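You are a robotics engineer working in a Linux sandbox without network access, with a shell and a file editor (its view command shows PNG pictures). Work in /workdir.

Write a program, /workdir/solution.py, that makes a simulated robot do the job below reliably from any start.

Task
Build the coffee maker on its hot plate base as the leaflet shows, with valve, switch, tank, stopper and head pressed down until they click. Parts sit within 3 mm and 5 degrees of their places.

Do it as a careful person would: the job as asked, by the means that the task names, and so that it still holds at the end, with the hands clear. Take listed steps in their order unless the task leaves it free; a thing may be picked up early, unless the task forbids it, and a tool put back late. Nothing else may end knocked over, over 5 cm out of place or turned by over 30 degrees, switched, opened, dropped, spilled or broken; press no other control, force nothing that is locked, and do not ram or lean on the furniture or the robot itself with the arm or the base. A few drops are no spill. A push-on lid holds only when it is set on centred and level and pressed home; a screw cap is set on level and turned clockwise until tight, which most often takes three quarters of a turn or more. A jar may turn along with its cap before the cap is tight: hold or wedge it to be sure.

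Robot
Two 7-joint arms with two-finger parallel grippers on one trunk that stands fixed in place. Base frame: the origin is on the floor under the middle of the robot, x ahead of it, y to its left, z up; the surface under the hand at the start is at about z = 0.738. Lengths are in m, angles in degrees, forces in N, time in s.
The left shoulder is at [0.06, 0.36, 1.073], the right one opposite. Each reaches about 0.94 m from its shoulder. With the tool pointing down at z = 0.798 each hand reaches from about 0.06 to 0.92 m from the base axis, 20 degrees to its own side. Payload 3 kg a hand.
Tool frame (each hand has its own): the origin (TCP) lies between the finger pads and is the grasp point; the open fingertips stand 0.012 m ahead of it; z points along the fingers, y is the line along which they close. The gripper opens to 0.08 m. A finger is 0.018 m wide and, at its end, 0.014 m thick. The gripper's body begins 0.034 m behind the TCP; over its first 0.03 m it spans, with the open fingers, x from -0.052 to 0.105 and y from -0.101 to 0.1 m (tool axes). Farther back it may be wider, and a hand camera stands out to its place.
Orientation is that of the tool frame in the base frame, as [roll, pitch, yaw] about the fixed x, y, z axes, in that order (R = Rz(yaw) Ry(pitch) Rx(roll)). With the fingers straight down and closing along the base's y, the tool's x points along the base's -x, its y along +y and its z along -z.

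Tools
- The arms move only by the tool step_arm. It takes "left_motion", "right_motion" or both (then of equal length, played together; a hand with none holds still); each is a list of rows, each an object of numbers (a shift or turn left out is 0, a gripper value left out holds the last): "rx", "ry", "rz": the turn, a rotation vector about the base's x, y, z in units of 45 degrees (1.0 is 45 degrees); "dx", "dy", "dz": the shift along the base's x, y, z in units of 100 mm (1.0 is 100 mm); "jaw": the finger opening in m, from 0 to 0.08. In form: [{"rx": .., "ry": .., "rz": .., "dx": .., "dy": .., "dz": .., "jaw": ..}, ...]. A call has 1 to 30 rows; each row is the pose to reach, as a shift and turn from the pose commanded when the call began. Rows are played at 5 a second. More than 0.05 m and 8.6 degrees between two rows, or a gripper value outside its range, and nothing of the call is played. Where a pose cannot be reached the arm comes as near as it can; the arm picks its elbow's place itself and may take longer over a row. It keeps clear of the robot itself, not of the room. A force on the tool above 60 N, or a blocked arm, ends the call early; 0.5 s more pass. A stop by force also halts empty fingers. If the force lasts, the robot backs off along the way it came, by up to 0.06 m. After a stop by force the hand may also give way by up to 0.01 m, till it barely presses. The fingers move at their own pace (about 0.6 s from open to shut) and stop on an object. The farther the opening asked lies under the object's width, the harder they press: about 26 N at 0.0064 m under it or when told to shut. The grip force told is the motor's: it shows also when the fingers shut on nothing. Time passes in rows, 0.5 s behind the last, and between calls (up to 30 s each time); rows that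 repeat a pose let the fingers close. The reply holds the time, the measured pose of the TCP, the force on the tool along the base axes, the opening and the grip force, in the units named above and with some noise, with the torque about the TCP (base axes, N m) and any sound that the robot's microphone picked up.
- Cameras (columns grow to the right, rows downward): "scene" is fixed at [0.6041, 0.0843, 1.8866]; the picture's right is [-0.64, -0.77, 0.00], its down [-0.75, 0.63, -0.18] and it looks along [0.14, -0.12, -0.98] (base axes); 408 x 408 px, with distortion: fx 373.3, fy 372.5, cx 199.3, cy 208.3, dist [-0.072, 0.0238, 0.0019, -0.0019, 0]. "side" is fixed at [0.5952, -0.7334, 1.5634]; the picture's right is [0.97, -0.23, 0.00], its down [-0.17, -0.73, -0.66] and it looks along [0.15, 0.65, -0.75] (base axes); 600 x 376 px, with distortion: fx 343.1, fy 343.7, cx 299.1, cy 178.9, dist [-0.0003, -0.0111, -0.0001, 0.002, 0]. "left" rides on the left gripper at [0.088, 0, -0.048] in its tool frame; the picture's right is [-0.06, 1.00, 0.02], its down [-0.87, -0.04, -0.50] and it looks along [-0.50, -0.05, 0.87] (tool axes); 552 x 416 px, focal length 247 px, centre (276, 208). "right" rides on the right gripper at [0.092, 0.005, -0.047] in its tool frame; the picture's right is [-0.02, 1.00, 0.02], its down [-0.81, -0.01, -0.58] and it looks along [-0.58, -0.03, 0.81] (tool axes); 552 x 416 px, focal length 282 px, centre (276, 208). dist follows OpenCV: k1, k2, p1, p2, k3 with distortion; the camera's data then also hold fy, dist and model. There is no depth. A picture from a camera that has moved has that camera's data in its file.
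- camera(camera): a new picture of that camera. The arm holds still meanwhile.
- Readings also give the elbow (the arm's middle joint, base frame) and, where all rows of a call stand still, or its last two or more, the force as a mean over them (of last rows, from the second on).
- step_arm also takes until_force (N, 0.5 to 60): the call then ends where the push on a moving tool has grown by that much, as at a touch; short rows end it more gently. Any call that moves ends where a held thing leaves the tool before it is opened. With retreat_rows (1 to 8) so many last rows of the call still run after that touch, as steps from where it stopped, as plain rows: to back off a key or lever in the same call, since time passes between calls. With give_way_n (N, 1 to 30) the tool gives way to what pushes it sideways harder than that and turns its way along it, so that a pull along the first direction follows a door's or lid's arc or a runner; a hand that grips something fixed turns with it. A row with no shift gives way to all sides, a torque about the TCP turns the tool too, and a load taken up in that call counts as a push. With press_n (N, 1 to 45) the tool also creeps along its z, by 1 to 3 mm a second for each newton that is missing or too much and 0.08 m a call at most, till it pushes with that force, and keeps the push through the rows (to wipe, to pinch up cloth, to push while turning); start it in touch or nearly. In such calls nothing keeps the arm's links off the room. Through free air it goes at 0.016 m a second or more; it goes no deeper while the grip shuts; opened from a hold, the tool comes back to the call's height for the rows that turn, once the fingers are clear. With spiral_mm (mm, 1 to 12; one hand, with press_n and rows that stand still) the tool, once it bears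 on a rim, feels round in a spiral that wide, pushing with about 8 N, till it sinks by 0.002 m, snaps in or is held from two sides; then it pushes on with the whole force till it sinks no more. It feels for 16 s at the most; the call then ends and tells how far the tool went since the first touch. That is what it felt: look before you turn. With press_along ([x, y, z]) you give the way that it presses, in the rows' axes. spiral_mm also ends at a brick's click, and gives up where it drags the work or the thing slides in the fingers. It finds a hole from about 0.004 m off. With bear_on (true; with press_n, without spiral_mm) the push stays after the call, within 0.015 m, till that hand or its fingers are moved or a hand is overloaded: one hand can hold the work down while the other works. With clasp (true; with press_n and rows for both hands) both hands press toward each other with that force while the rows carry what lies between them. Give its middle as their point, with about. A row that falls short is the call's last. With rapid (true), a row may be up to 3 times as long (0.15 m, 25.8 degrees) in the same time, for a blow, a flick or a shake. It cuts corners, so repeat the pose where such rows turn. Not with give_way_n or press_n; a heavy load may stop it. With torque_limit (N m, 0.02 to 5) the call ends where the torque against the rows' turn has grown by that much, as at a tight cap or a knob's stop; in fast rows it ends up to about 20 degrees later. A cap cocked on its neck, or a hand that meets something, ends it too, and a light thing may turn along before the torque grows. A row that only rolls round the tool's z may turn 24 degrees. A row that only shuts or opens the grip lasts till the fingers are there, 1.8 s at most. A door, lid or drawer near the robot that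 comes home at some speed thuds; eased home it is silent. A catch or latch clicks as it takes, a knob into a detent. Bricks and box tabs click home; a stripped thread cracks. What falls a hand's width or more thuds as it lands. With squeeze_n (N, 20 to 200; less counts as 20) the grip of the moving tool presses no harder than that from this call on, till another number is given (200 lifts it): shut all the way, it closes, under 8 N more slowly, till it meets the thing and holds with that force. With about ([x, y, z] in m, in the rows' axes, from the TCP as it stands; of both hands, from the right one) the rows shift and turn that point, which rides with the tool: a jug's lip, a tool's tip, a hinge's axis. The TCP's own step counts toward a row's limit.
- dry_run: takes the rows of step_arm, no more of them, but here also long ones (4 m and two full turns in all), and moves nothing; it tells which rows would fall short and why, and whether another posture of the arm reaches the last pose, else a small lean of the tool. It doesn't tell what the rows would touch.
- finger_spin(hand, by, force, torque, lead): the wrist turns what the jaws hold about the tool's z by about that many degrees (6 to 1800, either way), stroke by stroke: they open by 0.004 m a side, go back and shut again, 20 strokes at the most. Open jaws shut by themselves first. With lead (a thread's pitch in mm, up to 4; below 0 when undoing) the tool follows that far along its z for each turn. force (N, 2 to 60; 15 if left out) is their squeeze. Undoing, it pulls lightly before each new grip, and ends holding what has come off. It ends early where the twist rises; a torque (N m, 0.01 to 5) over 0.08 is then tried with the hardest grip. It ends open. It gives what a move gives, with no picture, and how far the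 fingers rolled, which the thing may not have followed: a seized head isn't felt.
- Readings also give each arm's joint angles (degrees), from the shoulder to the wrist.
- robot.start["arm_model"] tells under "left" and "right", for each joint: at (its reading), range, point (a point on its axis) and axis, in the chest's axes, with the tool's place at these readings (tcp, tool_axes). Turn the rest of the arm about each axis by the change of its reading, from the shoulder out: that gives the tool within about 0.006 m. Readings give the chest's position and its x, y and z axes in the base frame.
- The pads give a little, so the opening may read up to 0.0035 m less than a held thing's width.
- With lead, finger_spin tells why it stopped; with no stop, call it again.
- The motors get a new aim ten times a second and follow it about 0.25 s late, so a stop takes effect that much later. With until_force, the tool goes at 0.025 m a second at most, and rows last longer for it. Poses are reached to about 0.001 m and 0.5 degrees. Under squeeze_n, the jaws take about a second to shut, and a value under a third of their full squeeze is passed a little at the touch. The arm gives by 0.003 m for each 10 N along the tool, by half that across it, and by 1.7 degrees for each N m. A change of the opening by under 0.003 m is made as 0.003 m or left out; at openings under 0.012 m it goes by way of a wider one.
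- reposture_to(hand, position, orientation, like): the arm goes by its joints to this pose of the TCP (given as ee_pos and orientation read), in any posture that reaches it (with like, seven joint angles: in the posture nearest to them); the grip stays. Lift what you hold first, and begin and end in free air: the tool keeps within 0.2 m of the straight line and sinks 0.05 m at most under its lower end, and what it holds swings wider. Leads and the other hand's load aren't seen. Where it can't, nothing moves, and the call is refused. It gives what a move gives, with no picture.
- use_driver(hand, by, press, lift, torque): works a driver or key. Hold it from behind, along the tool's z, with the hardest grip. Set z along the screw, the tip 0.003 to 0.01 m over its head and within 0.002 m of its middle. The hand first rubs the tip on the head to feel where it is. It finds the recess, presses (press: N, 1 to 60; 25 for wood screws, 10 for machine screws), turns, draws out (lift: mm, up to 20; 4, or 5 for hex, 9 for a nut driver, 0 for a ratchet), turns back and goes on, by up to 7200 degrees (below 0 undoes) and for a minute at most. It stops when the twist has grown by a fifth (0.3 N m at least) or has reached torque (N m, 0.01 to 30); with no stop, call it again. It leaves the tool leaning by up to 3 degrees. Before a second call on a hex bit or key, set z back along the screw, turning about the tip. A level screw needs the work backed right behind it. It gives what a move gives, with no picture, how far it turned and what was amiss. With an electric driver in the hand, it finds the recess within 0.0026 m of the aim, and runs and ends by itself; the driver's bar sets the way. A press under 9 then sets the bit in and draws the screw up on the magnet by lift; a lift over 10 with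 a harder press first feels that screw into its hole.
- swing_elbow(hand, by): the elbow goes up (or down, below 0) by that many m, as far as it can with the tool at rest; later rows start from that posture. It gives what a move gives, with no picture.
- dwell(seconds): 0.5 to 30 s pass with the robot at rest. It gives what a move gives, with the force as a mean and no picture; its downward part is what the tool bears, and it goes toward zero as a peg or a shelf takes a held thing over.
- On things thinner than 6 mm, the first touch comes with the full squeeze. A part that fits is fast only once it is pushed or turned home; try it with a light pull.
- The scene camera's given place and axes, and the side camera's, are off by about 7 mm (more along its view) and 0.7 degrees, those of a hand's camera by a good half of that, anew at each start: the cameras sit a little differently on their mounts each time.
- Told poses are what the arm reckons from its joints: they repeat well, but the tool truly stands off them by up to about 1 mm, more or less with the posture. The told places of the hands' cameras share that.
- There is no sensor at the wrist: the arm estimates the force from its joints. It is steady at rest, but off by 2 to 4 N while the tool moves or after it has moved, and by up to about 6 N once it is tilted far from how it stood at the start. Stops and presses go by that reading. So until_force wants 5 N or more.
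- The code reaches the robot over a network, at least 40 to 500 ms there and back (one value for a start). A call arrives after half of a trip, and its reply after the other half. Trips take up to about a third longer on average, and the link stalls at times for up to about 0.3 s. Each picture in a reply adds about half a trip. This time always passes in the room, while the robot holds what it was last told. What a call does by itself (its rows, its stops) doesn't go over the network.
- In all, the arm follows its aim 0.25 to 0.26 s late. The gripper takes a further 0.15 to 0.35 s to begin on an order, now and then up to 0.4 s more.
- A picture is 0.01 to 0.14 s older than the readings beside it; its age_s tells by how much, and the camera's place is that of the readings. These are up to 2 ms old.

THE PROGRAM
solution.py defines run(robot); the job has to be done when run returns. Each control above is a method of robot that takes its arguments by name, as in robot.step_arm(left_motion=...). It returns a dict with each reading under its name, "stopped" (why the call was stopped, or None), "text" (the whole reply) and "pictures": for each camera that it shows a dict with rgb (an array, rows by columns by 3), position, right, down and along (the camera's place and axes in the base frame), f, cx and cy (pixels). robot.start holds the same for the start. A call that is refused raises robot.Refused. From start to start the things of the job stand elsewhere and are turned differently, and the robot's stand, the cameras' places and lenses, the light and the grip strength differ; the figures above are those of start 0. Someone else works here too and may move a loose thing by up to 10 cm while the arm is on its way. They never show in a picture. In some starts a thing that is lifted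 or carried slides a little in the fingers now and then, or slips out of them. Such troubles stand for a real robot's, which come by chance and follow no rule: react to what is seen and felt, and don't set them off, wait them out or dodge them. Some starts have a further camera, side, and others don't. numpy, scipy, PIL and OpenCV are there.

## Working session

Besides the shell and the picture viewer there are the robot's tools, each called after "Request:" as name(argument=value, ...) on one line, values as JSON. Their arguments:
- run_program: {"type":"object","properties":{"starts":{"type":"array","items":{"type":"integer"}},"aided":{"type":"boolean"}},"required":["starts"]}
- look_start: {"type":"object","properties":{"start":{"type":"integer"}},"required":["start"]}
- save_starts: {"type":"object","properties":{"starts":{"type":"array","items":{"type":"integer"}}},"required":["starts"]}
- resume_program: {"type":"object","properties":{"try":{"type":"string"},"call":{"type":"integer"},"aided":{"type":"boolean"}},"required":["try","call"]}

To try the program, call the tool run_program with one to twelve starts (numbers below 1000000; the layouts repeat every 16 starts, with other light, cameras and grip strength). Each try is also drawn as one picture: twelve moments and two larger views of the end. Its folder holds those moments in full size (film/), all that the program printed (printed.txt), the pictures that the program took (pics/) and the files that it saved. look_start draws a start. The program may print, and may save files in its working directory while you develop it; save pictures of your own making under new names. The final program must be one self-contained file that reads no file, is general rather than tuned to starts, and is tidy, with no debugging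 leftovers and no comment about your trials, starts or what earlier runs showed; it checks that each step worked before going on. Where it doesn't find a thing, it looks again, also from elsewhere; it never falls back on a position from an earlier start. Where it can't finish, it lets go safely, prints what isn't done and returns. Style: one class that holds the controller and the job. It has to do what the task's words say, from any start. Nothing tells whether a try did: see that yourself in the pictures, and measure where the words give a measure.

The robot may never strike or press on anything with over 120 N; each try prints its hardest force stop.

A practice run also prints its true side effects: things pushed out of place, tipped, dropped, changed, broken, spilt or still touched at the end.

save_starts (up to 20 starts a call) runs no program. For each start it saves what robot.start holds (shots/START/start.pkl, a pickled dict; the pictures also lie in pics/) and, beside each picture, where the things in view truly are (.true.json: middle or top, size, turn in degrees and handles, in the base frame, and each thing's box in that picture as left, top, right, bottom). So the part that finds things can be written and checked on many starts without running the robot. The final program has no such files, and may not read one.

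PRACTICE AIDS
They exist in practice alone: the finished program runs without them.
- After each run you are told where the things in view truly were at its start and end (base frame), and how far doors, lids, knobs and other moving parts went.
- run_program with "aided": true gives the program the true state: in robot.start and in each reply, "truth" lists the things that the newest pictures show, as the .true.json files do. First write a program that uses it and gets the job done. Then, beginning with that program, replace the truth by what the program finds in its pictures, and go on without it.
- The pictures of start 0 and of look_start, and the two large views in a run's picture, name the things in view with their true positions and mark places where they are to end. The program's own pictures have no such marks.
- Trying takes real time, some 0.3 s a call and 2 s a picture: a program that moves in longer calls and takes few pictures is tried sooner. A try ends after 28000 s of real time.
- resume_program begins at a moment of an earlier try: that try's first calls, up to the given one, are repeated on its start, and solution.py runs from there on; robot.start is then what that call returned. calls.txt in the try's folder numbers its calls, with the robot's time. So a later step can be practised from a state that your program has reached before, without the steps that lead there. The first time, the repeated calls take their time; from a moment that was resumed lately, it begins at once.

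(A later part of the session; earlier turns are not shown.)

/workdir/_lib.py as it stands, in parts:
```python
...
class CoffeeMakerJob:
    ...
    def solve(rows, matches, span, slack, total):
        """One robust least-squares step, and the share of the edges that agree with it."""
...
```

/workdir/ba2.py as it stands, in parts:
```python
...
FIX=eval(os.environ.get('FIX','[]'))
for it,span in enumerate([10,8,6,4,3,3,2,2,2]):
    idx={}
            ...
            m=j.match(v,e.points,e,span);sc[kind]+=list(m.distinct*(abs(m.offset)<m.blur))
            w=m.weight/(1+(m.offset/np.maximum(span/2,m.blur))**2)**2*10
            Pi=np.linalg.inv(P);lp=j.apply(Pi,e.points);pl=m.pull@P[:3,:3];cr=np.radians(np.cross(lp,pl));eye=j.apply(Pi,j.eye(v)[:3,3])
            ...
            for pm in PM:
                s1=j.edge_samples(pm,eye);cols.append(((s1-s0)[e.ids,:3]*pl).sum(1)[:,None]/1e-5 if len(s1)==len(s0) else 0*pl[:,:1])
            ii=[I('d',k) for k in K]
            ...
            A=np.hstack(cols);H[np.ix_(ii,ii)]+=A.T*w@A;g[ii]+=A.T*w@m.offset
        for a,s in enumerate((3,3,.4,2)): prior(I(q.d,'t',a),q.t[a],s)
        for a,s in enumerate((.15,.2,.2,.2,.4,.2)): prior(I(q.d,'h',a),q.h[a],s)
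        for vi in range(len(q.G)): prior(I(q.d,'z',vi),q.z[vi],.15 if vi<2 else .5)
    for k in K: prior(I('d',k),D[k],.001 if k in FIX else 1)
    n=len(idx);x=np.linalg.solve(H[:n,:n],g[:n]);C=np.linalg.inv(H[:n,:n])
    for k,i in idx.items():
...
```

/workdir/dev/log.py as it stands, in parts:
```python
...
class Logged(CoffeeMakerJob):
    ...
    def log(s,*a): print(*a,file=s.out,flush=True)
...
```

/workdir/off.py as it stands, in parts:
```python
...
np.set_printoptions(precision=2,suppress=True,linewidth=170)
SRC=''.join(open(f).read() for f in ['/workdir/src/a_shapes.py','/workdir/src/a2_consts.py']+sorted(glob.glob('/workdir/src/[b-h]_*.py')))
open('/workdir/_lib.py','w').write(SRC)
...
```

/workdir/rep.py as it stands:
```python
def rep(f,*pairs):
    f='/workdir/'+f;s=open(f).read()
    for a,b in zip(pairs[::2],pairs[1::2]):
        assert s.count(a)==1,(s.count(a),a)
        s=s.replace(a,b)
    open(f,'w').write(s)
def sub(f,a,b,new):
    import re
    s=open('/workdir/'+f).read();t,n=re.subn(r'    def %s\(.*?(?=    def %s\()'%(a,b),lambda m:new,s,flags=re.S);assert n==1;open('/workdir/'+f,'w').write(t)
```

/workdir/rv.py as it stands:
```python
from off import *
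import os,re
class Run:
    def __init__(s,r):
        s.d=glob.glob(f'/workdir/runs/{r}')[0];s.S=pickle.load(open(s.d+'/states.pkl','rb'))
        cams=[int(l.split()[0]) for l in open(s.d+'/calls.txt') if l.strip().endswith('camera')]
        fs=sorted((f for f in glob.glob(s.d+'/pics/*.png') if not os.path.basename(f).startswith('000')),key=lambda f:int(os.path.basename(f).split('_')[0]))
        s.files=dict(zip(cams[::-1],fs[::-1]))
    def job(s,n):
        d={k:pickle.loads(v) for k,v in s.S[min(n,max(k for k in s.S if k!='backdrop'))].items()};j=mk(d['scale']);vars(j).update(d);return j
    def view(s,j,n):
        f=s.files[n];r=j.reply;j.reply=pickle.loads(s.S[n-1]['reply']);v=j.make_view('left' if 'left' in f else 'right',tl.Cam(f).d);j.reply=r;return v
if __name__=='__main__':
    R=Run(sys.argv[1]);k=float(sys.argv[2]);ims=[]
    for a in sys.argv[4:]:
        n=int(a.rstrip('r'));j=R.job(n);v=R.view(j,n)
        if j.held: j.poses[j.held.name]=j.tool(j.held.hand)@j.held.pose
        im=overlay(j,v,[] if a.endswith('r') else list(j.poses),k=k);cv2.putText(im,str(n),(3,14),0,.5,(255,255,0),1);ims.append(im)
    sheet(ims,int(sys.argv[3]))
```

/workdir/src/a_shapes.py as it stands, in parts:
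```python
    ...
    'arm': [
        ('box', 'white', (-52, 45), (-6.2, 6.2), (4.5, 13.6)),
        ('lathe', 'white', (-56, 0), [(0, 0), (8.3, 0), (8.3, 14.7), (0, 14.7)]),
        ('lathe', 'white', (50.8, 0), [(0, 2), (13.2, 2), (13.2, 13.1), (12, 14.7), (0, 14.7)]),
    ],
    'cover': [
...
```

View /workdir/pics/m.png

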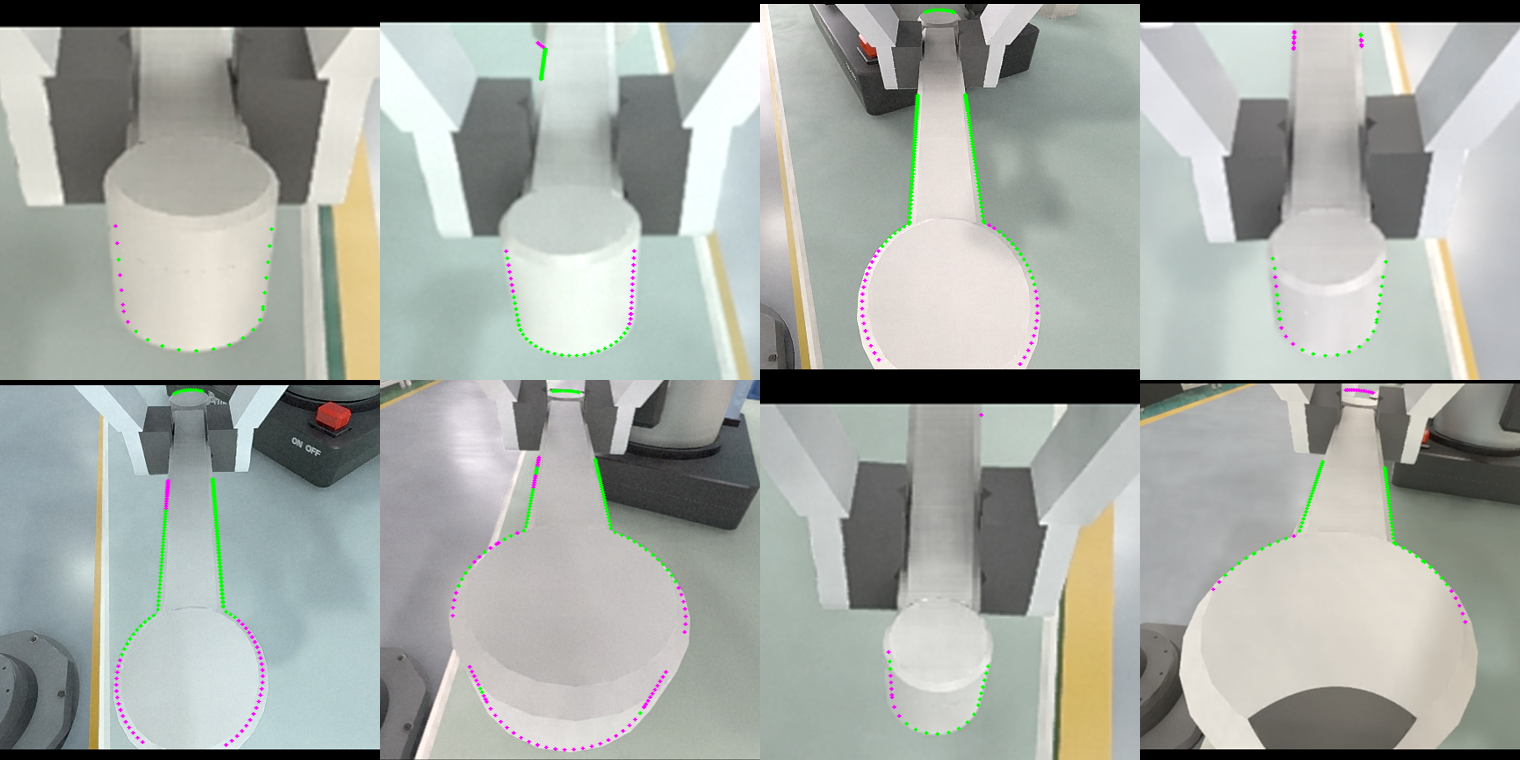

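```bash
cd /workdir && python3 - <<'E'
from rep import *
rep('ba2.py',"cols.append(((s1-s0)[e.ids,:3]*pl).sum(1)[:,None]/1e-5 if len(s1)==len(s0) else 0*pl[:,:1])","cols.append((np.clip((s1-s0)[e.ids,:3]/1e-5,-1.5,1.5)*pl).sum(1)[:,None] if len(s1)==len(s0) else 0*pl[:,:1])",
"n=len(idx);x=np.linalg.solve(H[:n,:n],g[:n])","n=len(idx);x=np.linalg.solve(H[:n,:n]+np.diag([40.*(k[0]=='d') for k in idx]),g[:n])","[10,8,6,4,3,3,2,2,2]","[8,8,6,6,4,4,3,3,3,2,2,2]",".001 if k in FIX else 1",".001 if k in FIX or it<1 else .4")
E
cat > /tmp/shape_arm.py <<'E'
[('box', 'white', (-52, 45), (-6.6, 6.6), (5.5, 12.4)),
('box', 'white', (-52, 45), (-5.5, 5.5), (4.5, 13.6)),
('lathe', 'white', (-56, 0), [(0, 0), (8.8, 0), (8.8, 13.7), (7.6,15.1), (0, 15.1)]),
('lathe', 'white', (50.7, 0), [(0, 0), (13.7, 0), (13.7, 12.5), (11.6, 15), (0, 15)])]
E
export OMP_NUM_THREADS=1; FIX="[('x',56),('x',52),('x',45),('z',15),('z',15.1),('z',4.5),('z',5.5),('r',13.7)]" python3 ba2.py arm 2>&1 | sed 's/np.float64//g'
```

```text
0 {'table': (0.52), 'far': (0.43), 'hand': (0.48)}
1 {'table': (0.69), 'far': (0.41), 'hand': (0.84)}
2 {'table': (0.55), 'far': (0.57), 'hand': (0.7)}
3 {'table': (0.59), 'far': (0.65), 'hand': (0.67)}
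4 {'table': (0.63), 'far': (0.72), 'hand': (0.7)}
5 {'table': (0.65), 'far': (0.74), 'hand': (0.76)}
6 {'table': (0.68), 'far': (0.75), 'hand': (0.78)}
7 {'table': (0.67), 'far': (0.75), 'hand': (0.76)}
8 {'table': (0.68), 'far': (0.75), 'hand': (0.75)}
9 {'table': (0.68), 'far': (0.76), 'hand': (0.75)}
10 {'table': (0.65), 'far': (0.75), 'hand': (0.72)}
11 {'table': (0.64), 'far': (0.74), 'hand': (0.7)}
{('r', 7.6): ((-4.89), (0.18)), ('r', 8.8): ((-0.62), (0.02)), ('r', 11.6): ((-4.99), (0.1)), ('r', 13.7): ((-0.0), (0.0)), ('x', 45): ((-0.0), (0.0)), ('x', 50.7): ((0.13), (0.05)), ('x', 52): ((-0.0), (0.0)), ('x', 56): ((0.0), (0.0)), ('y', 5.5): ((-2.32), (0.25)), ('y', 6.6): ((0.04), (0.01)), ('z', 4.5): ((-0.0), (0.0)), ('z', 5.5): ((0.0), (0.0)), ('z', 12.4): ((-5.24), (0.07)), ('z', 12.5): ((-5.02), (0.06)), ('z', 13.6): ((-1.67), (0.33)), ('z', 13.7): ((-4.18), (0.09)), ('z', 15): ((-0.0), (0.0)), ('z', 15.1): ((-0.0), (0.0))}
016_start102 [-0.88 -0.16  4.2   0.1 ] [ 0.26 -0.09  0.16 -0.01 -0.26 -0.09]
016_start104 [0.57 0.29 4.45 0.18] [-0.05 -0.46 -0.03  0.03 -0.1   0.43]
016_start105 [ 0.13 -0.18  3.64  0.03] [-0.39  0.07 -0.6  -0.03 -2.26  0.22]
016_start106 [-0.59 -0.48  4.13  0.21] [ 0.24 -0.38  0.15  0.05 -0.26 -0.14]
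016_start107 [ 0.28 -0.62  4.5   0.29] [-0.23 -0.08  0.17  0.    0.33  0.09]
016_start108 [-0.14 -0.08  3.72  0.09] [-0.29 -0.12 -0.49  0.   -2.23  0.12]
016_start109 [0.29 0.3  4.08 0.01] [-0.36  0.22 -0.33 -0.06 -2.26  0.65]
016_start110 [-0.68 -0.9   4.12  0.01] [ 0.18 -0.38  0.39  0.04 -0.52 -0.16]
018_start101 [-0.25  0.42  3.92 -0.03] [ 0.01 -0.87 -0.16  0.09 -0.17 -0.09]
018_start111 [-0.61  0.5   4.23  0.23] [ 0.25  0.48  0.24 -0.07 -0.43  0.13]
018_start112 [-0.4  -0.16  4.36  0.35] [ 0.01  0.48  0.23 -0.05 -0.36  0.09]
018_start113 [ 0.51 -0.03  4.27 -0.12] [-0.09 -0.21 -0.06 -0.   -0.25  0.2 ]
018_start115 [-0.43  0.38  4.15  0.11] [ 0.01 -0.25 -0.09  0.01 -0.79  0.04]
    'arm': [
        ('box', 'white', (-52, 45), (-6.6, 6.6), (5.5, 7.2)),
        ('box', 'white', (-52, 45), (-3.2, 3.2), (4.5, 11.9)),
        ('lathe', 'white', (-56, 0), [(0, 0), (8.2, 0), (8.2, 9.5), (2.7, 15.1), (0, 15.1)]),
        ('lathe', 'white', (50.8, 0), [(0, 0), (13.7, 0), (13.7, 7.5), (6.6, 15), (0, 15)]),
    ],
```

View /workdir/pics/m.png

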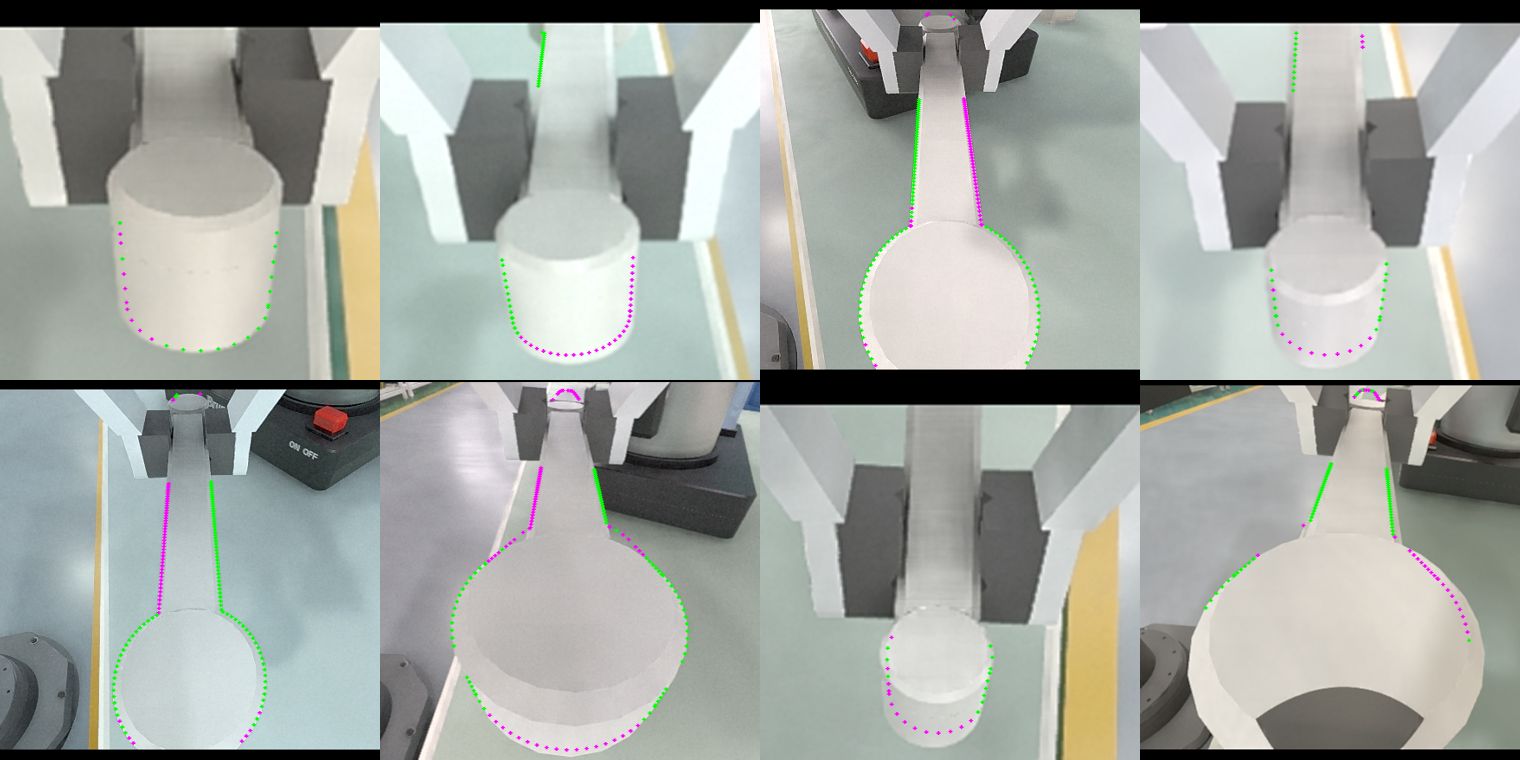

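```bash
cd /workdir && cat > ad.py <<'E'
import glob,re,sys
for d in sorted(sum((glob.glob(f'runs/{p}*') for p in sys.argv[1:]),[])):
    L=[l.strip() for l in open(d+'/log.txt')];i=0
    while i<len(L):
        if L[i].startswith('check_grip'):
            k=i
            while k<len(L) and L[k].startswith('check_grip'): k+=1
            sc=[float(l.split()[2]) for l in L[i:k]];b=max(range(1,len(sc)),key=lambda a:sc[a]) if len(sc)>1 else 0
            if sc[b]>max(sc[0]+.145,.45) or sc[0]<.5:
                nx=next((l for l in L[k:] if l.startswith(('over','>'))),'')
                print(d[5:].replace('start',''),L[i-1].split()[0],L[i].split()[1],sc[0],*L[i+b].split()[2:],'|',nx[:75])
            i=k
        i+=1
E
python3 ad.py 015 016 018 | sed 's/-0\.0\b/0/g; s/\b0\.0\b/0/g'
```

```text
015_100 #44 jug 0.73 0.92 152 [-0.8 0 2.5 0.1 -0.7 -0.1] | over [158.5 61.3 -14.0 -0.2 0.1 -10.3] true [158.6 58.6 -12.4 1.0 -10.0]
015_100 #89 valve 0.81 1.00 43 [-0.6 0 0.8 0 -3.3 0] | over [0.2 -0.3 17.4 -0.1 0.1 0.3] true [-0.4 0.1 18.3 3.0 0]
015_100 #143 valve 0.04 0.07 105 [-0.5 0 -0.7 0.1 -2.6 0] | over [0.3 -0.7 17.2 -0.1 0 -0.3] true [-1.4 0 7.3 4.0 0]
015_100 #145 valve 0.16 0.32 108 [2.6 0.1 8.9 -0.3 6.4 0.2] | over [0.3 -0.7 17.2 -0.1 0 -0.3] true [-1.4 0 7.3 4.0 0]
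015_100 #211 tank 0.42 1.00 285 [0.5 0.2 0.3 -1.8 -0.5 0.1] | over [5.8 2.7 180.9 0.2 -1.6 -0.8] true [3.6 2.9 180.4 2.0 0]
015_100 #396 cone 0.76 0.96 156 [-0.6 0.2 1.7 0.1 1.0 -0.1] | over [0 0.1 42.4 0 0 0] true [-0.5 0.6 43.6 1.0 0]
015_100 #421 mesh 0.76 0.98 601 [-1.3 0.1 1.3 0.2 0.2 0] | over [0 -0.1 53.8 0.1 -0.2 -0.2] true [-1.6 0.5 54.9 1.0 0]
015_101 #76 valve 0.73 1.00 55 [-0.6 0 0.4 0 -3.5 0] | over [0.5 -0.1 18.2 0 -0.3 0.3] true [-0.1 0.9 18.6 4.0 0]
015_101 #209 jug 0.69 0.88 189 [-1.3 0.1 1.3 -0.2 -0.2 -0.9] | over [0.4 -0.3 7.1 0 -0.2 -0.2] true [-0.2 -0.7 7.3 0 1.0]
015_101 #265 head 0.04 0.04 150 [0 0 1.6 0.1 -0.1 0] | over [-0.6 0.4 23.0 0.2 -0.1 0.2] true [-0.3 0.9 1.3 0 0]
015_101 #267 head 0 0.73 92 [-0.3 0 -1.6 0 3.9 -0.2] | over [-0.6 0.4 23.0 0.2 -0.1 0.2] true [-0.3 0.9 1.3 0 0]
015_101 #269 head 0 0.01 86 [0.3 0 0.7 0 -1.4 0] | over [-0.6 0.4 23.0 0.2 -0.1 0.2] true [-0.3 0.9 1.3 0 0]
015_101 #277 head 0 0.96 102 [-3.4 0 -6.9 -0.5 -3.6 1.5] | over [-0.4 2.0 30.0 1.1 0 0.2] true [-1.0 -0.3 1.3 0 0]
015_101 #279 head 0.38 0.96 117 [0.7 0 0.3 -0.2 -0.8 0.2] | over [-0.4 2.0 30.0 1.1 0 0.2] true [-1.0 -0.3 1.3 0 0]
015_101 #288 head 0.39 0.95 90 [0.3 0 0.1 -1.2 0.2 1.8] | over [4.3 2.7 36.3 1.2 0.4 0] true [4.8 1.2 7.3 2.0 1.0]
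015_101 #295 head 0.26 0.97 97 [0.4 0 0.5 1.4 -0.6 -2.9] | over [1.3 1.5 34.4 0.6 1.2 -1.5] true [2.1 -0.5 2.3 6.0 2.0]
015_101 #297 head 0 0.93 97 [-1.8 0 -3.9 -1.7 1.3 2.1] | over [1.3 1.5 34.4 0.6 1.2 -1.5] true [2.1 -0.5 2.3 6.0 2.0]
015_101 #304 head 0.22 0.97 98 [1.1 0 2.2 1.3 -0.5 -2.2] | over [-0.1 2.5 35.3 0.2 1.0 -1.0] true [1.4 -1.7 4.3 4.0 1.0]
015_101 #306 head 0 0.89 91 [-2.5 0 -5.6 -1.1 0.5 1.6] | over [-0.1 2.5 35.3 0.2 1.0 -1.0] true [1.4 -1.7 4.3 4.0 1.0]
015_101 #313 head 0.02 0.97 95 [1.9 0 1.1 1.0 -1.2 -1.2] | over [-0.1 1.4 36.3 0.6 1.0 -0.6] true [1.5 -2.7 3.3 5.0 1.0]
015_101 #315 head 0 0.93 174 [-1.3 0 -4.5 -0.6 -0.4 1.2] | over [-0.1 1.4 36.3 0.6 1.0 -0.6] true [1.5 -2.7 3.3 5.0 1.0]
015_101 #322 head 0.04 0.20 180 [0.8 0 1.1 -0.2 -1.5 0.3] | > 322 TROUBLE head the base is not where it was
015_101 #331 head 0.09 0.13 176 [0.3 0 0.5 0.1 -0.5 -0.1] | > 331 TROUBLE head the base is not where it was
015_102 #44 switch 0.26 0.94 66 [-0.1 0 3.2 -0.3 3.9 0.1] | over [0.2 -0.3 18.9 0 0.1 -0.2] true [0.5 -1.5 19.3 4.0 0]
015_103 #80 valve 0.77 0.95 65 [-1.8 0 1.0 0.2 -1.5 -0.1] | over [-0.3 0.2 18.2 0.1 0.1 0.1] true [0.4 -0.1 18.9 1.0 0]
015_103 #140 tank 0.54 0.95 349 [0 -0.1 0.6 -0.1 1.8 0.1] | over [1.1 0.2 185.8 0.3 -0.1 0.2] true [-0.1 -0.5 185.5 0 0]
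015_103 #176 jug 0.62 0.79 137 [0.2 0 -1.6 -0.4 -1.5 0.1] | over [-0.5 -0.2 7.3 -0.2 0.1 0] true [-2.0 -0.1 5.6 2.0 0]
015_103 #293 mesh 0.76 0.99 491 [-1.4 -0.2 1.1 -0.2 0 0.3] | over [208.1 35.6 -131.2 0.1 0 -0.1] true [207.3 35.3 -130.1 0 0]
015_103 #354 arm 0.68 0.91 24 [-0.9 -0.2 0.3 0.4 -1.6 -1.0] | over [0.5 0.4 15.0 0 -0.1 0] true [2.3 0.4 14.8 1.0 0]
015_103 #359 arm 0.83 1.00 24 [2.7 0.2 -1.4 -0.2 2.6 0.5] | over [0.5 0.4 15.0 0 -0.1 0] true [2.3 0.4 14.8 1.0 0]
015_103 #420 cover 0.16 0.98 236 [-1.3 0 6.7 0 0 0.1] | over [-0.2 -0.2 10.6 0 0 0.1] true [-1.1 -0.1 10.6 0 0]
016_104 #134 tank 0.77 0.93 337 [-0.2 -0.2 1.7 0.1 0 0.3] | over [-1.9 -0.3 190.5 0.1 -0.1 -0.2] true [-2.0 0.2 190.9 0 0]
016_104 #272 cone 0.56 0.97 126 [-0.8 0 -0.7 -1.1 0.1 0.2] | over [0.2 -0.1 45.4 0 0.1 -0.1] true [-1.0 1.3 46.0 1.0 0]
016_104 #276 cone 0.8 0.97 129 [-0.9 -0.5 -0.9 -0.6 0.8 0] | over [0.2 -0.1 45.4 0 0.1 -0.1] true [-1.0 1.3 46.0 1.0 0]
016_104 #325 arm 0.66 0.84 72 [-1.9 0 -2.6 -0.4 4.2 0.5] | over [1.1 0.2 12.9 0.1 0.2 0.4] true [1.6 0.2 13.8 1.0 -1.0]
016_104 #354 cover 0.16 0.90 282 [1.6 -0.1 -6.1 -0.1 -0.7 -0.1] | over [-0.1 0 9.5 0.2 0 0.1] true [-4.1 0.1 9.7 0 -1.0]
016_105 #197 jug 0.33 0.36 125 [10.8 0.8 -5.4 0.5 -6.6 -0.2] | over [-0.6 -0.1 6.8 0 0.1 0.1] true [-1.7 -0.5 6.3 0 0]
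016_105 #199 jug 0.25 0.36 119 [12.4 0 -6.4 0.2 -7.7 0.2] | over [-0.6 -0.1 6.8 0 0.1 0.1] true [-1.7 -0.5 6.3 0 0]
016_106 #71 valve 0.85 1.00 51 [-0.5 1.7 -0.3 2.4 0.8 0] | over [-0.4 0.5 18.7 0.1 0.1 -0.2] true [-0.7 0.1 19.6 2.0 0]
016_106 #200 jug 0.51 0.72 96 [23.3 0.4 -0.3 0.2 -15.2 0] | over [0.8 0 7.6 0 0 0.1] true [-0.1 -1.0 6.6 5.0 0]
016_106 #310 cone 0.67 0.91 148 [0.4 -1.4 -0.9 -1.1 -0.4 0] | over [0.4 -0.2 45.3 0.3 -0.1 -0.2] true [-0.5 -0.7 46.1 1.0 0]
016_107 #218 jug 0.44 0.51 184 [-2.7 0.4 5.4 0.2 1.7 -0.1] | over [0.3 -0.1 6.7 -0.1 0 -0.1] true [1.9 -0.5 9.3 2.0 0]
016_107 #220 jug 0.38 0.54 180 [28.0 0.8 -15.6 0.3 -18.0 -0.4] | over [0.3 -0.1 6.7 -0.1 0 -0.1] true [1.9 -0.5 9.3 2.0 0]
016_107 #273 head 0 1.00 129 [0 -0.3 0.7 -1.1 0.1 0] | over [0.4 0.5 11.7 -0.1 -0.2 -0.4] true [-0.2 -0.7 12.3 1.0 -1.0]
016_107 #357 arm 0.74 0.90 191 [-0.1 0.2 2.8 0.3 2.0 -0.2] | over [272.3 -61.7 -192.4 0.2 0.3 0] true [272.5 -63.6 -194.8 2.0 0]
016_108 #249 head 0 1.00 197 [0 -0.4 -3.5 2.2 0.1 0] | over [0.1 1.0 10.9 0.1 -0.1 0.1] true [-0.3 1.0 8.7 0 0]
016_108 #282 cone 0.78 0.93 120 [0.3 0.1 0.4 -0.7 -0.9 0.2] | over [0.3 -0.4 46.5 0.1 0 -0.1] true [-1.8 1.1 47.2 1.0 0]
016_108 #365 cover 0.14 0.80 292 [0.7 0 -4.6 0.1 -0.5 0] | over [1.1 -0.7 10.0 -0.1 -0.1 0.1] true [-2.2 0.4 3.2 0 0]
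016_108 #375 cover 0.13 0.92 190 [0.5 0.5 -6.0 0.8 -0.9 0.1] | over [-0.2 0.5 9.5 0 0.1 -0.3] true [-3.2 -0.1 9.2 0 1.0]
016_109 #228 head 0.82 1.00 439 [0.1 0.4 -0.9 0.2 -0.1 -0.1] | over [0.2 0.2 11.5 0.1 -0.2 -0.1] true [-0.1 0 12.3 0 0]
016_109 #258 cone 0.24 0.89 168 [-0.7 0.2 -2.1 -0.2 0.2 0.1] | over [0.4 -0.4 44.1 0 0 -0.1] true [-0.8 0.5 43.6 1.0 0]
016_109 #313 arm 0.68 1.00 57 [-2.0 0.3 -0.3 -0.2 1.9 0.9] | over [-0.1 0.1 13.1 0.2 0 0.2] true [2.0 -0.1 13.7 2.0 0]
016_109 #343 arm 0.82 1.00 58 [-1.9 0.3 1.0 -0.2 2.6 1.0] | over [2.8 0.2 13.6 0 0.1 -0.5] true [4.2 -0.6 13.7 2.0 -1.0]
016_110 #185 jug 0.49 0.92 201 [-4.2 3.4 1.3 1.3 1.0 0.4] | over [-0.3 0.1 7.2 0.2 0.1 0.1] true [0.6 1.4 6.8 1.0 4.0]
016_110 #321 arm 0.6 1.00 144 [0.3 -0.2 0.6 0 -0.6 -0.4] | over [260.3 -79.0 -191.2 -0.1 -0.2 -0.1] true [261.0 -74.1 -192.1 1.0 1.0]
018_101 #91 valve 0.74 1.00 55 [-0.3 -0.1 -0.4 0.2 -3.3 0] | over [0.1 0.2 18.2 0 -0.1 0] true [0.2 -0.1 18.4 3.0 0]
018_101 #170 tank 0.28 0.94 236 [-0.4 -0.1 1.2 0 3.1 0] | over [1.3 0.8 188.9 0 -0.1 0] true [0.1 1.9 188.6 0 0]
018_101 #203 jug 0.61 0.80 297 [-2.3 0 1.6 -0.2 -0.8 -0.3] | over [0.5 -0.5 6.8 -0.4 -0.1 0.1] true [0.5 -0.5 7.3 1.0 3.0]
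018_101 #309 cone 0.72 1.00 124 [-0.9 0.1 0.3 -0.2 0.8 -0.1] | over [-0.5 -0.4 45.3 -0.3 0.1 -0.2] true [-1.3 0.2 44.9 1.0 0]
018_101 #363 arm 0.57 0.80 45 [-0.3 -0.5 0.9 0.2 2.5 0.2] | over [1.5 0.4 13.8 0.2 0.1 -0.2] true [1.4 0.5 16.3 2.0 0]
018_111 #72 valve 0.7 1.00 52 [-0.4 -0.1 0.4 0.1 -4.3 0] | over [0.8 -0.2 18.3 0 0 -0.2] true [0.6 -0.3 17.9 4.0 0]
018_111 #183 jug 0.63 0.79 125 [0.5 0 -1.7 0.1 -1.2 -0.1] | over [-0.1 -0.7 6.7 0.1 0 0.1] true [-0.6 -1.3 4.5 1.0 0]
018_111 #317 arm 0.74 0.91 149 [0.3 -0.1 -0.5 0 0.7 -0.5] | over [0 -0.4 13.5 0 0.4 0.6] true [-0.6 -0.5 12.3 1.0 0]
018_112 #91 valve 0.76 1.00 50 [-0.4 -0.1 0.8 0.3 -4.0 0] | over [0 0 18.0 0.1 0.2 -0.2] true [0.4 -0.7 18.0 3.0 0]
018_112 #293 cone 0.7 0.89 108 [-0.1 0.1 0.8 0.2 1.7 0] | over [0.5 -0.2 42.8 -0.1 0 -0.3] true [-0.2 0.3 42.6 0 0]
018_113 #84 valve 0.8 1.00 50 [-0.3 0.1 0.8 -0.4 -3.2 -0.1] | over [-0.1 -0.2 19.0 0 0 -0.1] true [0.6 0.7 19.7 3.0 0]
018_113 #177 jug 0.32 0.77 211 [-4.7 -0.1 -3.8 0.8 -0.4 -1.0] | over [-0.3 0.1 6.8 0 0 0] true [-0.8 -1.6 7.7 1.0 3.0]
018_113 #325 cone 0.85 1.00 123 [-0.8 0 0.2 -0.4 0.6 -0.1] | over [0.2 0.3 44.6 0 -0.1 0.1] true [-0.8 0.5 44.5 1.0 0]
018_113 #327 cone 0.61 0.98 125 [-0.8 0.2 0.7 -0.6 0.6 0] | over [0.2 0.3 44.6 0 -0.1 0.1] true [-0.8 0.5 44.5 1.0 0]
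018_113 #371 mesh 0.77 0.94 625 [-0.4 0 -1.3 -0.2 -0.5 0] | over [0.2 -0.5 54.2 0 0 0.1] true [0.1 0.2 54.6 0 0]
018_113 #439 cover 0.09 0.95 240 [-1.3 0 6.5 0 0.2 0.4] | over [-0.3 -0.1 9.7 0.1 0 0.1] true [-0.1 -0.5 10.2 0 0]
018_113 #443 cover 0.34 0.97 252 [-0.7 0 4.1 0 0.1 -0.4] | over [-0.3 -0.1 9.7 0.1 0 0.1] true [-0.1 -0.5 10.2 0 0]
018_115 #91 valve 0.77 1.00 47 [-0.3 0 0 -0.4 -3.2 -0.1] | over [0.8 -0.4 17.8 0 -0.4 -0.3] true [0.9 -0.4 18.0 3.0 0]
018_115 #316 head 0.6 1.00 167 [-0.7 0 4.4 -0.5 2.8 -0.3] | over [-0.1 0.5 10.5 0.1 0 0.2] true [0.9 1.2 13.8 3.0 1.0]
018_115 #401 arm 0.61 0.87 82 [1.7 0 1.3 -0.1 3.2 -0.3] | over [-1.0 0.5 12.8 0 0 0.7] true [-4.1 0.8 12.4 3.0 1.0]
018_115 #403 arm 0.81 0.96 84 [1.7 0 -0.7 0 -0.2 0] | over [-1.0 0.5 12.8 0 0 0.7] true [-4.1 0.8 12.4 3.0 1.0]
018_115 #621 arm 0.66 0.90 89 [1.2 0 1.1 -0.1 2.6 -0.3] | over [-0.7 0.4 12.7 0.2 0.1 0.7] true [-4.1 0.8 13.4 3.0 1.0]
018_115 #843 arm 0.68 0.90 86 [1.4 0 1.2 0 2.8 -0.1] | over [-1.0 0.3 12.5 0.1 -0.2 0.6] true [-4.1 0.8 12.4 2.0 1.0]
```

```bash
cd /workdir; sed -i 's/enumerate((3,3,.4,2))/enumerate((3,3,.08,2))/' ba2.py; cat > /tmp/shape_arm.py <<'E'
[('box', 'white', (-52, 45), (-6.6, 6.6), (5.5, 12.4)),
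('box', 'white', (-52, 45), (-5.5, 5.5), (4.5, 13.6)),
('lathe', 'white', (-56, 0), [(0, 0.1), (8.3, 0.1), (8.3, 13.9), (7.3,15.1), (0, 15.1)]),
('lathe', 'white', (51.2, 0), [(0, 0.2), (11.5,0.2), (13.7, 3), (13.7, 12.5), (11.6, 15), (0, 15)])]
E
export OMP_NUM_THREADS=1; FIX="[('x',56),('x',52),('x',45),('z',15),('z',15.1),('z',4.5),('z',5.5),('y',5.5),('z',13.6)]" python3 ba2.py arm 2>&1 | sed 's/np.float64//g'
```

```text
0 {'table': (0.55), 'far': (0.45), 'hand': (0.5)}
1 {'table': (0.69), 'far': (0.43), 'hand': (0.79)}
2 {'table': (0.41), 'far': (0.52), 'hand': (0.65)}
3 {'table': (0.4), 'far': (0.49), 'hand': (0.74)}
4 {'table': (0.38), 'far': (0.56), 'hand': (0.57)}
5 {'table': (0.41), 'far': (0.54), 'hand': (0.66)}
6 {'table': (0.44), 'far': (0.62), 'hand': (0.51)}
7 {'table': (0.5), 'far': (0.6), 'hand': (0.52)}
8 {'table': (0.56), 'far': (0.67), 'hand': (0.48)}
9 {'table': (0.64), 'far': (0.62), 'hand': (0.51)}
10 {'table': (0.65), 'far': (0.69), 'hand': (0.54)}
11 {'table': (0.66), 'far': (0.68), 'hand': (0.56)}
{('r', 7.3): ((-0.71), (0.1)), ('r', 8.3): ((-0.24), (0.02)), ('r', 11.5): ((-3.86), (0.22)), ('r', 11.6): ((-0.91), (0.07)), ('r', 13.7): ((-0.58), (0.02)), ('x', 45): ((0.0), (0.0)), ('x', 51.2): ((-0.18), (0.04)), ('x', 52): ((-0.0), (0.0)), ('x', 56): ((-0.0), (0.0)), ('y', 5.5): ((-0.0), (0.0)), ('y', 6.6): ((-0.62), (0.01)), ('z', 0.1): ((-0.56), (0.09)), ('z', 0.2): ((2.58), (0.32)), ('z', 3): ((7.78), (0.1)), ('z', 4.5): ((-0.0), (0.0)), ('z', 5.5): ((0.0), (0.0)), ('z', 12.4): ((0.79), (0.07)), ('z', 12.5): ((-0.34), (0.08)), ('z', 13.6): ((-0.0), (0.0)), ('z', 13.9): ((-0.07), (0.08)), ('z', 15): ((-0.0), (0.0)), ('z', 15.1): ((-0.0), (0.0))}
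016_start102 [-1.07 -0.47  0.13 -0.15] [ 0.02 -0.49  0.07  0.17 -0.18 -0.1 ]
016_start104 [0.34 0.05 0.21 0.13] [-0.14 -0.32 -0.01  0.01 -0.34  0.53]
016_start105 [ 0.31 -0.46  0.11 -0.01] [-0.07 -0.02 -0.16 -0.05 -0.35  0.32]
016_start106 [-0.57 -0.75  0.05 -0.02] [ 0.04  0.21 -0.15 -0.09 -0.23 -0.16]
016_start107 [ 0.42 -0.94  0.15  0.26] [-0.03  0.53  0.03 -0.06 -0.12 -0.03]
016_start108 [ 0.02 -0.45  0.1  -0.13] [ 0.01  0.16  0.06 -0.01  0.3  -0.16]
016_start109 [ 0.53  0.4   0.17 -0.2 ] [-0.03  0.35  0.08 -0.15 -0.51  0.37]
016_start110 [-0.79 -1.19  0.1  -0.04] [ 0.04  0.25 -0.02 -0.1  -0.19 -0.1 ]
018_start101 [-0.1   0.63  0.2  -0.07] [ 0.04 -0.64  0.01  0.15  0.14  0.16]
018_start111 [-0.81  0.04  0.15  0.11] [-0.12  0.53  0.13 -0.12 -0.29  0.26]
018_start112 [-0.43 -0.5   0.16  0.06] [ 0.02  0.45  0.38 -0.16 -0.73  0.1 ]
018_start113 [ 0.7   0.09  0.17 -0.29] [-0.18 -0.27 -0.14  0.05 -0.61  0.26]
018_start115 [-0.39  0.1   0.18 -0.02] [ 0.07 -0.12  0.11  0.04 -0.6   0.08]
    'arm': [
        ('box', 'white', (-52, 45), (-6, 6), (5.5, 13.2)),
        ('box', 'white', (-52, 45), (-5.5, 5.5), (4.5, 13.6)),
        ('lathe', 'white', (-56, 0), [(0, -0.5), (8.1, -0.5), (8.1, 13.8), (6.6, 15.1), (0, 15.1)]),
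        ('lathe', 'white', (51, 0), [(0, 2.8), (7.6, 2.8), (13.1, 10.8), (13.1, 12.2), (10.7, 15), (0, 15)]),
    ],
```

View /workdir/pics/m.png

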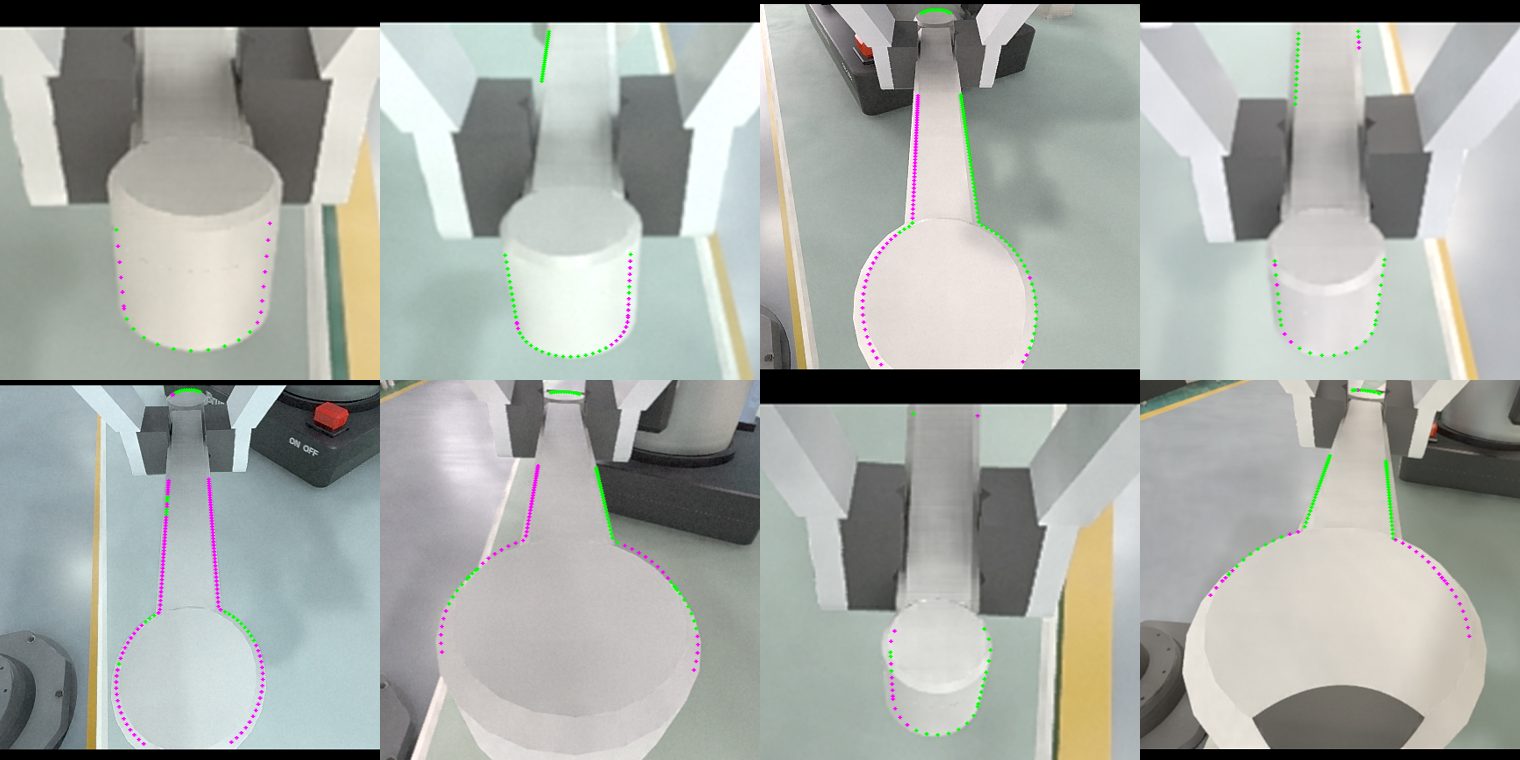

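```bash
cd /workdir && sed -i 's/\*\*2)\*\*2\*10$/**2)**2*(.3 if kind=="far" else 10)/' ba2.py && grep -c 'kind=="far"' ba2.py; export OMP_NUM_THREADS=1; FIX="[('x',56),('x',52),('x',45),('z',15),('z',15.1),('z',4.5),('z',5.5),('y',5.5),('z',13.6)]" python3 ba2.py arm 2>&1 | sed 's/np.float64//g' | tail -23
```

```text
1
10 {'table': (0.95), 'far': (0.51), 'hand': (0.92)}
11 {'table': (0.95), 'far': (0.51), 'hand': (0.92)}
{('r', 7.3): ((-0.12), (0.13)), ('r', 8.3): ((0.38), (0.02)), ('r', 11.5): ((-0.48), (0.31)), ('r', 11.6): ((-0.23), (0.1)), ('r', 13.7): ((-0.1), (0.03)), ('x', 45): ((-0.0), (0.0)), ('x', 51.2): ((-0.54), (0.09)), ('x', 52): ((0.0), (0.0)), ('x', 56): ((-0.0), (0.0)), ('y', 5.5): ((-0.0), (0.0)), ('y', 6.6): ((0.24), (0.02)), ('z', 0.1): ((0.06), (0.14)), ('z', 0.2): ((0.38), (0.26)), ('z', 3): ((-0.25), (0.11)), ('z', 4.5): ((-0.0), (0.0)), ('z', 5.5): ((0.0), (0.0)), ('z', 12.4): ((0.05), (0.13)), ('z', 12.5): ((0.3), (0.1)), ('z', 13.6): ((-0.0), (0.0)), ('z', 13.9): ((-0.01), (0.1)), ('z', 15): ((-0.0), (0.0)), ('z', 15.1): ((-0.0), (0.0))}
016_start102 [-0.29  0.21 -0.01 -0.09] [ 0.28 -0.02 -0.02 -0.02  0.17 -0.13]
016_start104 [0.19 0.67 0.06 0.16] [-0.07 -0.32 -0.06  0.05  0.01  0.06]
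016_start105 [ 0.27  0.09 -0.03 -0.04] [-0.07  0.12 -0.06 -0.01 -0.31 -0.13]
016_start106 [-0.24 -0.33 -0.09  0.13] [ 0.18 -0.26 -0.31  0.02  0.01 -0.3 ]
016_start107 [ 0.56 -0.55 -0.04  0.28] [-0.02 -0.14 -0.08  0.02 -0.04  0.11]
016_start108 [ 0.43  0.11 -0.   -0.02] [ 0.01  0.04  0.04  0.02  0.13 -0.04]
016_start109 [ 0.66  0.22 -0.01 -0.01] [ 0.05 -0.21  0.13  0.01 -0.58  0.23]
016_start110 [-0.33 -0.51 -0.01 -0.08] [ 0.12 -0.23 -0.11  0.03 -0.05 -0.32]
018_start101 [ 0.44  0.12 -0.02  0.07] [-0.03 -0.1  -0.02 -0.01 -0.07  0.16]
018_start111 [-0.15  0.56  0.03  0.26] [ 0.11  0.31  0.07 -0.06  0.02  0.33]
018_start112 [-0.12  0.02 -0.05  0.24] [ 0.01  0.24 -0.05 -0.02 -0.13  0.31]
018_start113 [ 0.47 -0.04 -0.03 -0.02] [-0.04  0.04 -0.03  0.01 -0.14 -0.04]
018_start115 [0.03 0.61 0.09 0.17] [ 0.08  0.29  0.09 -0.03 -0.52  0.23]
    'arm': [
        ('box', 'white', (-52, 45), (-6.8, 6.8), (5.5, 12.4)),
        ('box', 'white', (-52, 45), (-5.5, 5.5), (4.5, 13.6)),
        ('lathe', 'white', (-56, 0), [(0, 0.2), (8.7, 0.2), (8.7, 13.9), (7.2, 15.1), (0, 15.1)]),
        ('lathe', 'white', (50.7, 0), [(0, 0.6), (11, 0.6), (13.6, 2.8), (13.6, 12.8), (11.4, 15), (0, 15)]),
    ],
```

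```bash
cd /workdir && python3 - <<'E'
from rep import *
rep('src/a_shapes.py',"""        ('box', 'white', (-52, 45), (-6.2, 6.2), (4.5, 13.6)),
        ('lathe', 'white', (-56, 0), [(0, 0), (8.3, 0), (8.3, 14.7), (0, 14.7)]),
        ('lathe', 'white', (50.8, 0), [(0, 2), (13.2, 2), (13.2, 13.1), (12, 14.7), (0, 14.7)]),
""","""        ('box', 'white', (-52, 45), (-6.8, 6.8), (4.5, 12.6)),
        ('lathe', 'white', (-56, 0), [(0, 0), (8.7, 0), (8.7, 13.9), (7.2, 15), (0, 15)]),
        ('lathe', 'white', (50.7, 0), [(0, 0), (10.5, 0), (13.6, 2.8), (13.6, 12.8), (11.4, 15), (0, 15)]),
""")
E
grep -A4 "'arm': \[" src/a_shapes.py; export OMP_NUM_THREADS=1; (for p in valve switch stopper cone; do timeout 130 python3 ba2.py $p > /tmp/ba_$p.txt 2>&1; done) & (for p in mesh cover jug; do timeout 170 python3 ba2.py $p > /tmp/ba_$p.txt 2>&1; done); wait; for p in valve switch stopper cone mesh cover jug; do sed 's/np.float64//g' /tmp/ba_$p.txt | grep -E "^(1|11) |^  "; done
```

```text
    'arm': [
        ('box', 'white', (-52, 45), (-6.8, 6.8), (4.5, 12.6)),
        ('lathe', 'white', (-56, 0), [(0, 0), (8.7, 0), (8.7, 13.9), (7.2, 15), (0, 15)]),
        ('lathe', 'white', (50.7, 0), [(0, 0), (10.5, 0), (13.6, 2.8), (13.6, 12.8), (11.4, 15), (0, 15)]),
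    ],
1 {'table': (0.92), 'far': (0.57), 'hand': (0.61)}
11 {'table': (0.98), 'far': (0.69), 'hand': (0.79)}
    'valve': [
        ('lathe', 'blue', (0, 0), [(0, 0), (5.7, 0), (5.7, 13.2), (7.1, 13.2), (7.1, 30.1), (5.5, 32.3), (0, 32.3)]),
    ],
1 {'table': (0.86), 'far': (0.72), 'hand': (0.83)}
11 {'table': (0.91), 'far': (0.68), 'hand': (0.89)}
    'switch': [
        ('box', 'red', (-9.5, 9.5), (-6.5, 6.5), (19.5, 25.4), 3.4),
        ('box', 'red', (-7.9, 7.9), (-4.7, 4.7), (25.4, 27.3)),
        ('box', 'black', (-11.5, 11.5), (-8.7, 8.7), (15.3, 19.5)),
        ('box', 'black', (-9.8, 9.8), (-6.8, 6.8), (0, 15.3)),
    ],
1 {'table': (0.87), 'far': (0.74), 'hand': (0.91)}
11 {'table': (0.92), 'far': (0.75), 'hand': (0.92)}
    'stopper': [
        ('lathe', 'black', (0, 0), [(0, 0), (31.6, 0), (31.6, 7.2), (38, 7.2), (38, 9.2), (35.2, 11.1), (0, 11.1)]),
        ('lathe', 'grey', (0, 0), [(11.3, 11.1), (11.3, 21.8), (0, 21.8)]),
    ],
1 {'table': (0.76), 'far': (0.67), 'hand': (0.62)}
11 {'table': (0.82), 'far': (0.72), 'hand': (0.82)}
    'cone': [
        ('lathe', 'grey', (0, 0), [(0, 0), (24.2, 0), (45.3, 31.8), (45.3, 42.4), (51.6, 42.4), (51.6, 45.6), (45.3, 45.6), (45.3, 56.1), (42, 56.1), (42, 31), (21.5, 2.5), (0, 2.5)]),
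    ],
1 {'table': (0.9), 'far': (0.74), 'hand': (0.88)}
11 {'table': (0.93), 'far': (0.73), 'hand': (0.91)}
    'mesh': [
        ('lathe', 'yellow', (0, 0), [(21.5, 1.4), (40.5, 31.3), (40.5, 47.4)]),
        ('lathe', 'yellow', (0, 0), [(37.1, 47.4), (37.1, 28.7), (20.2, 2)]),
        ('lathe', 'black', (0, 0), [(40.5, 47.4), (40.5, 52.5), (37.1, 52.5), (37.1, 47.4)]),
        ('lathe', 'black', (0, 0), [(0, 0), (21.5, 0), (21.5, 1.4), (20.2, 2), (0, 2)]),
        ('box', 'black', (-37.6, 37.6), (-3.9, 3.9), (40.3, 52.5)),
    ],
1 {'table': (0.83), 'far': (0.79), 'hand': (0.88)}
11 {'table': (0.97), 'far': (0.81), 'hand': (0.91)}
    'cover': [
        ('box', 'black', (-99.3, 99.3), (-62.3, 62.3), (6.8, 9.6), 3.3),
        ('box', 'black', (-94.9, 94.9), (-59, 59), (0, 6.8), 3.3),
        ('box', 'unknown', (-28, 28), (-6.2, 6.2), (9.6, 25.5), 4.3),
        ('box', 'silver', (-28, 28), (-6.2, 6.2), (25.5, 25.6), 4.3),
    ],
1 {'table': (0.78), 'far': (0.72), 'hand': (0.63)}
11 {'table': (0.81), 'far': (0.7), 'hand': (0.71)}
    'jug': [
        ('lathe', 'black', (0, 0), [(38, 79.6), (38, 92.3), (34.2, 92.3), (34.2, 79.1)]),
        ('box', 'black', (36.1, 79.7), (-7.9, 7.9), (78.8, 90.3)),
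        ('box', 'black', (70.4, 84.1), (-9, 9), (25.5, 87), 5.1),
        ('lathe', 'steel', (0, 0), [(0, 0), (43.9, 0), (43.9, 59.3), (38, 79.6)]),
        ('lathe', 'silver', (0, 0), [(0, 2), (41.8, 2), (41.8, 59.3), (36, 79.6)]),
    ],
```

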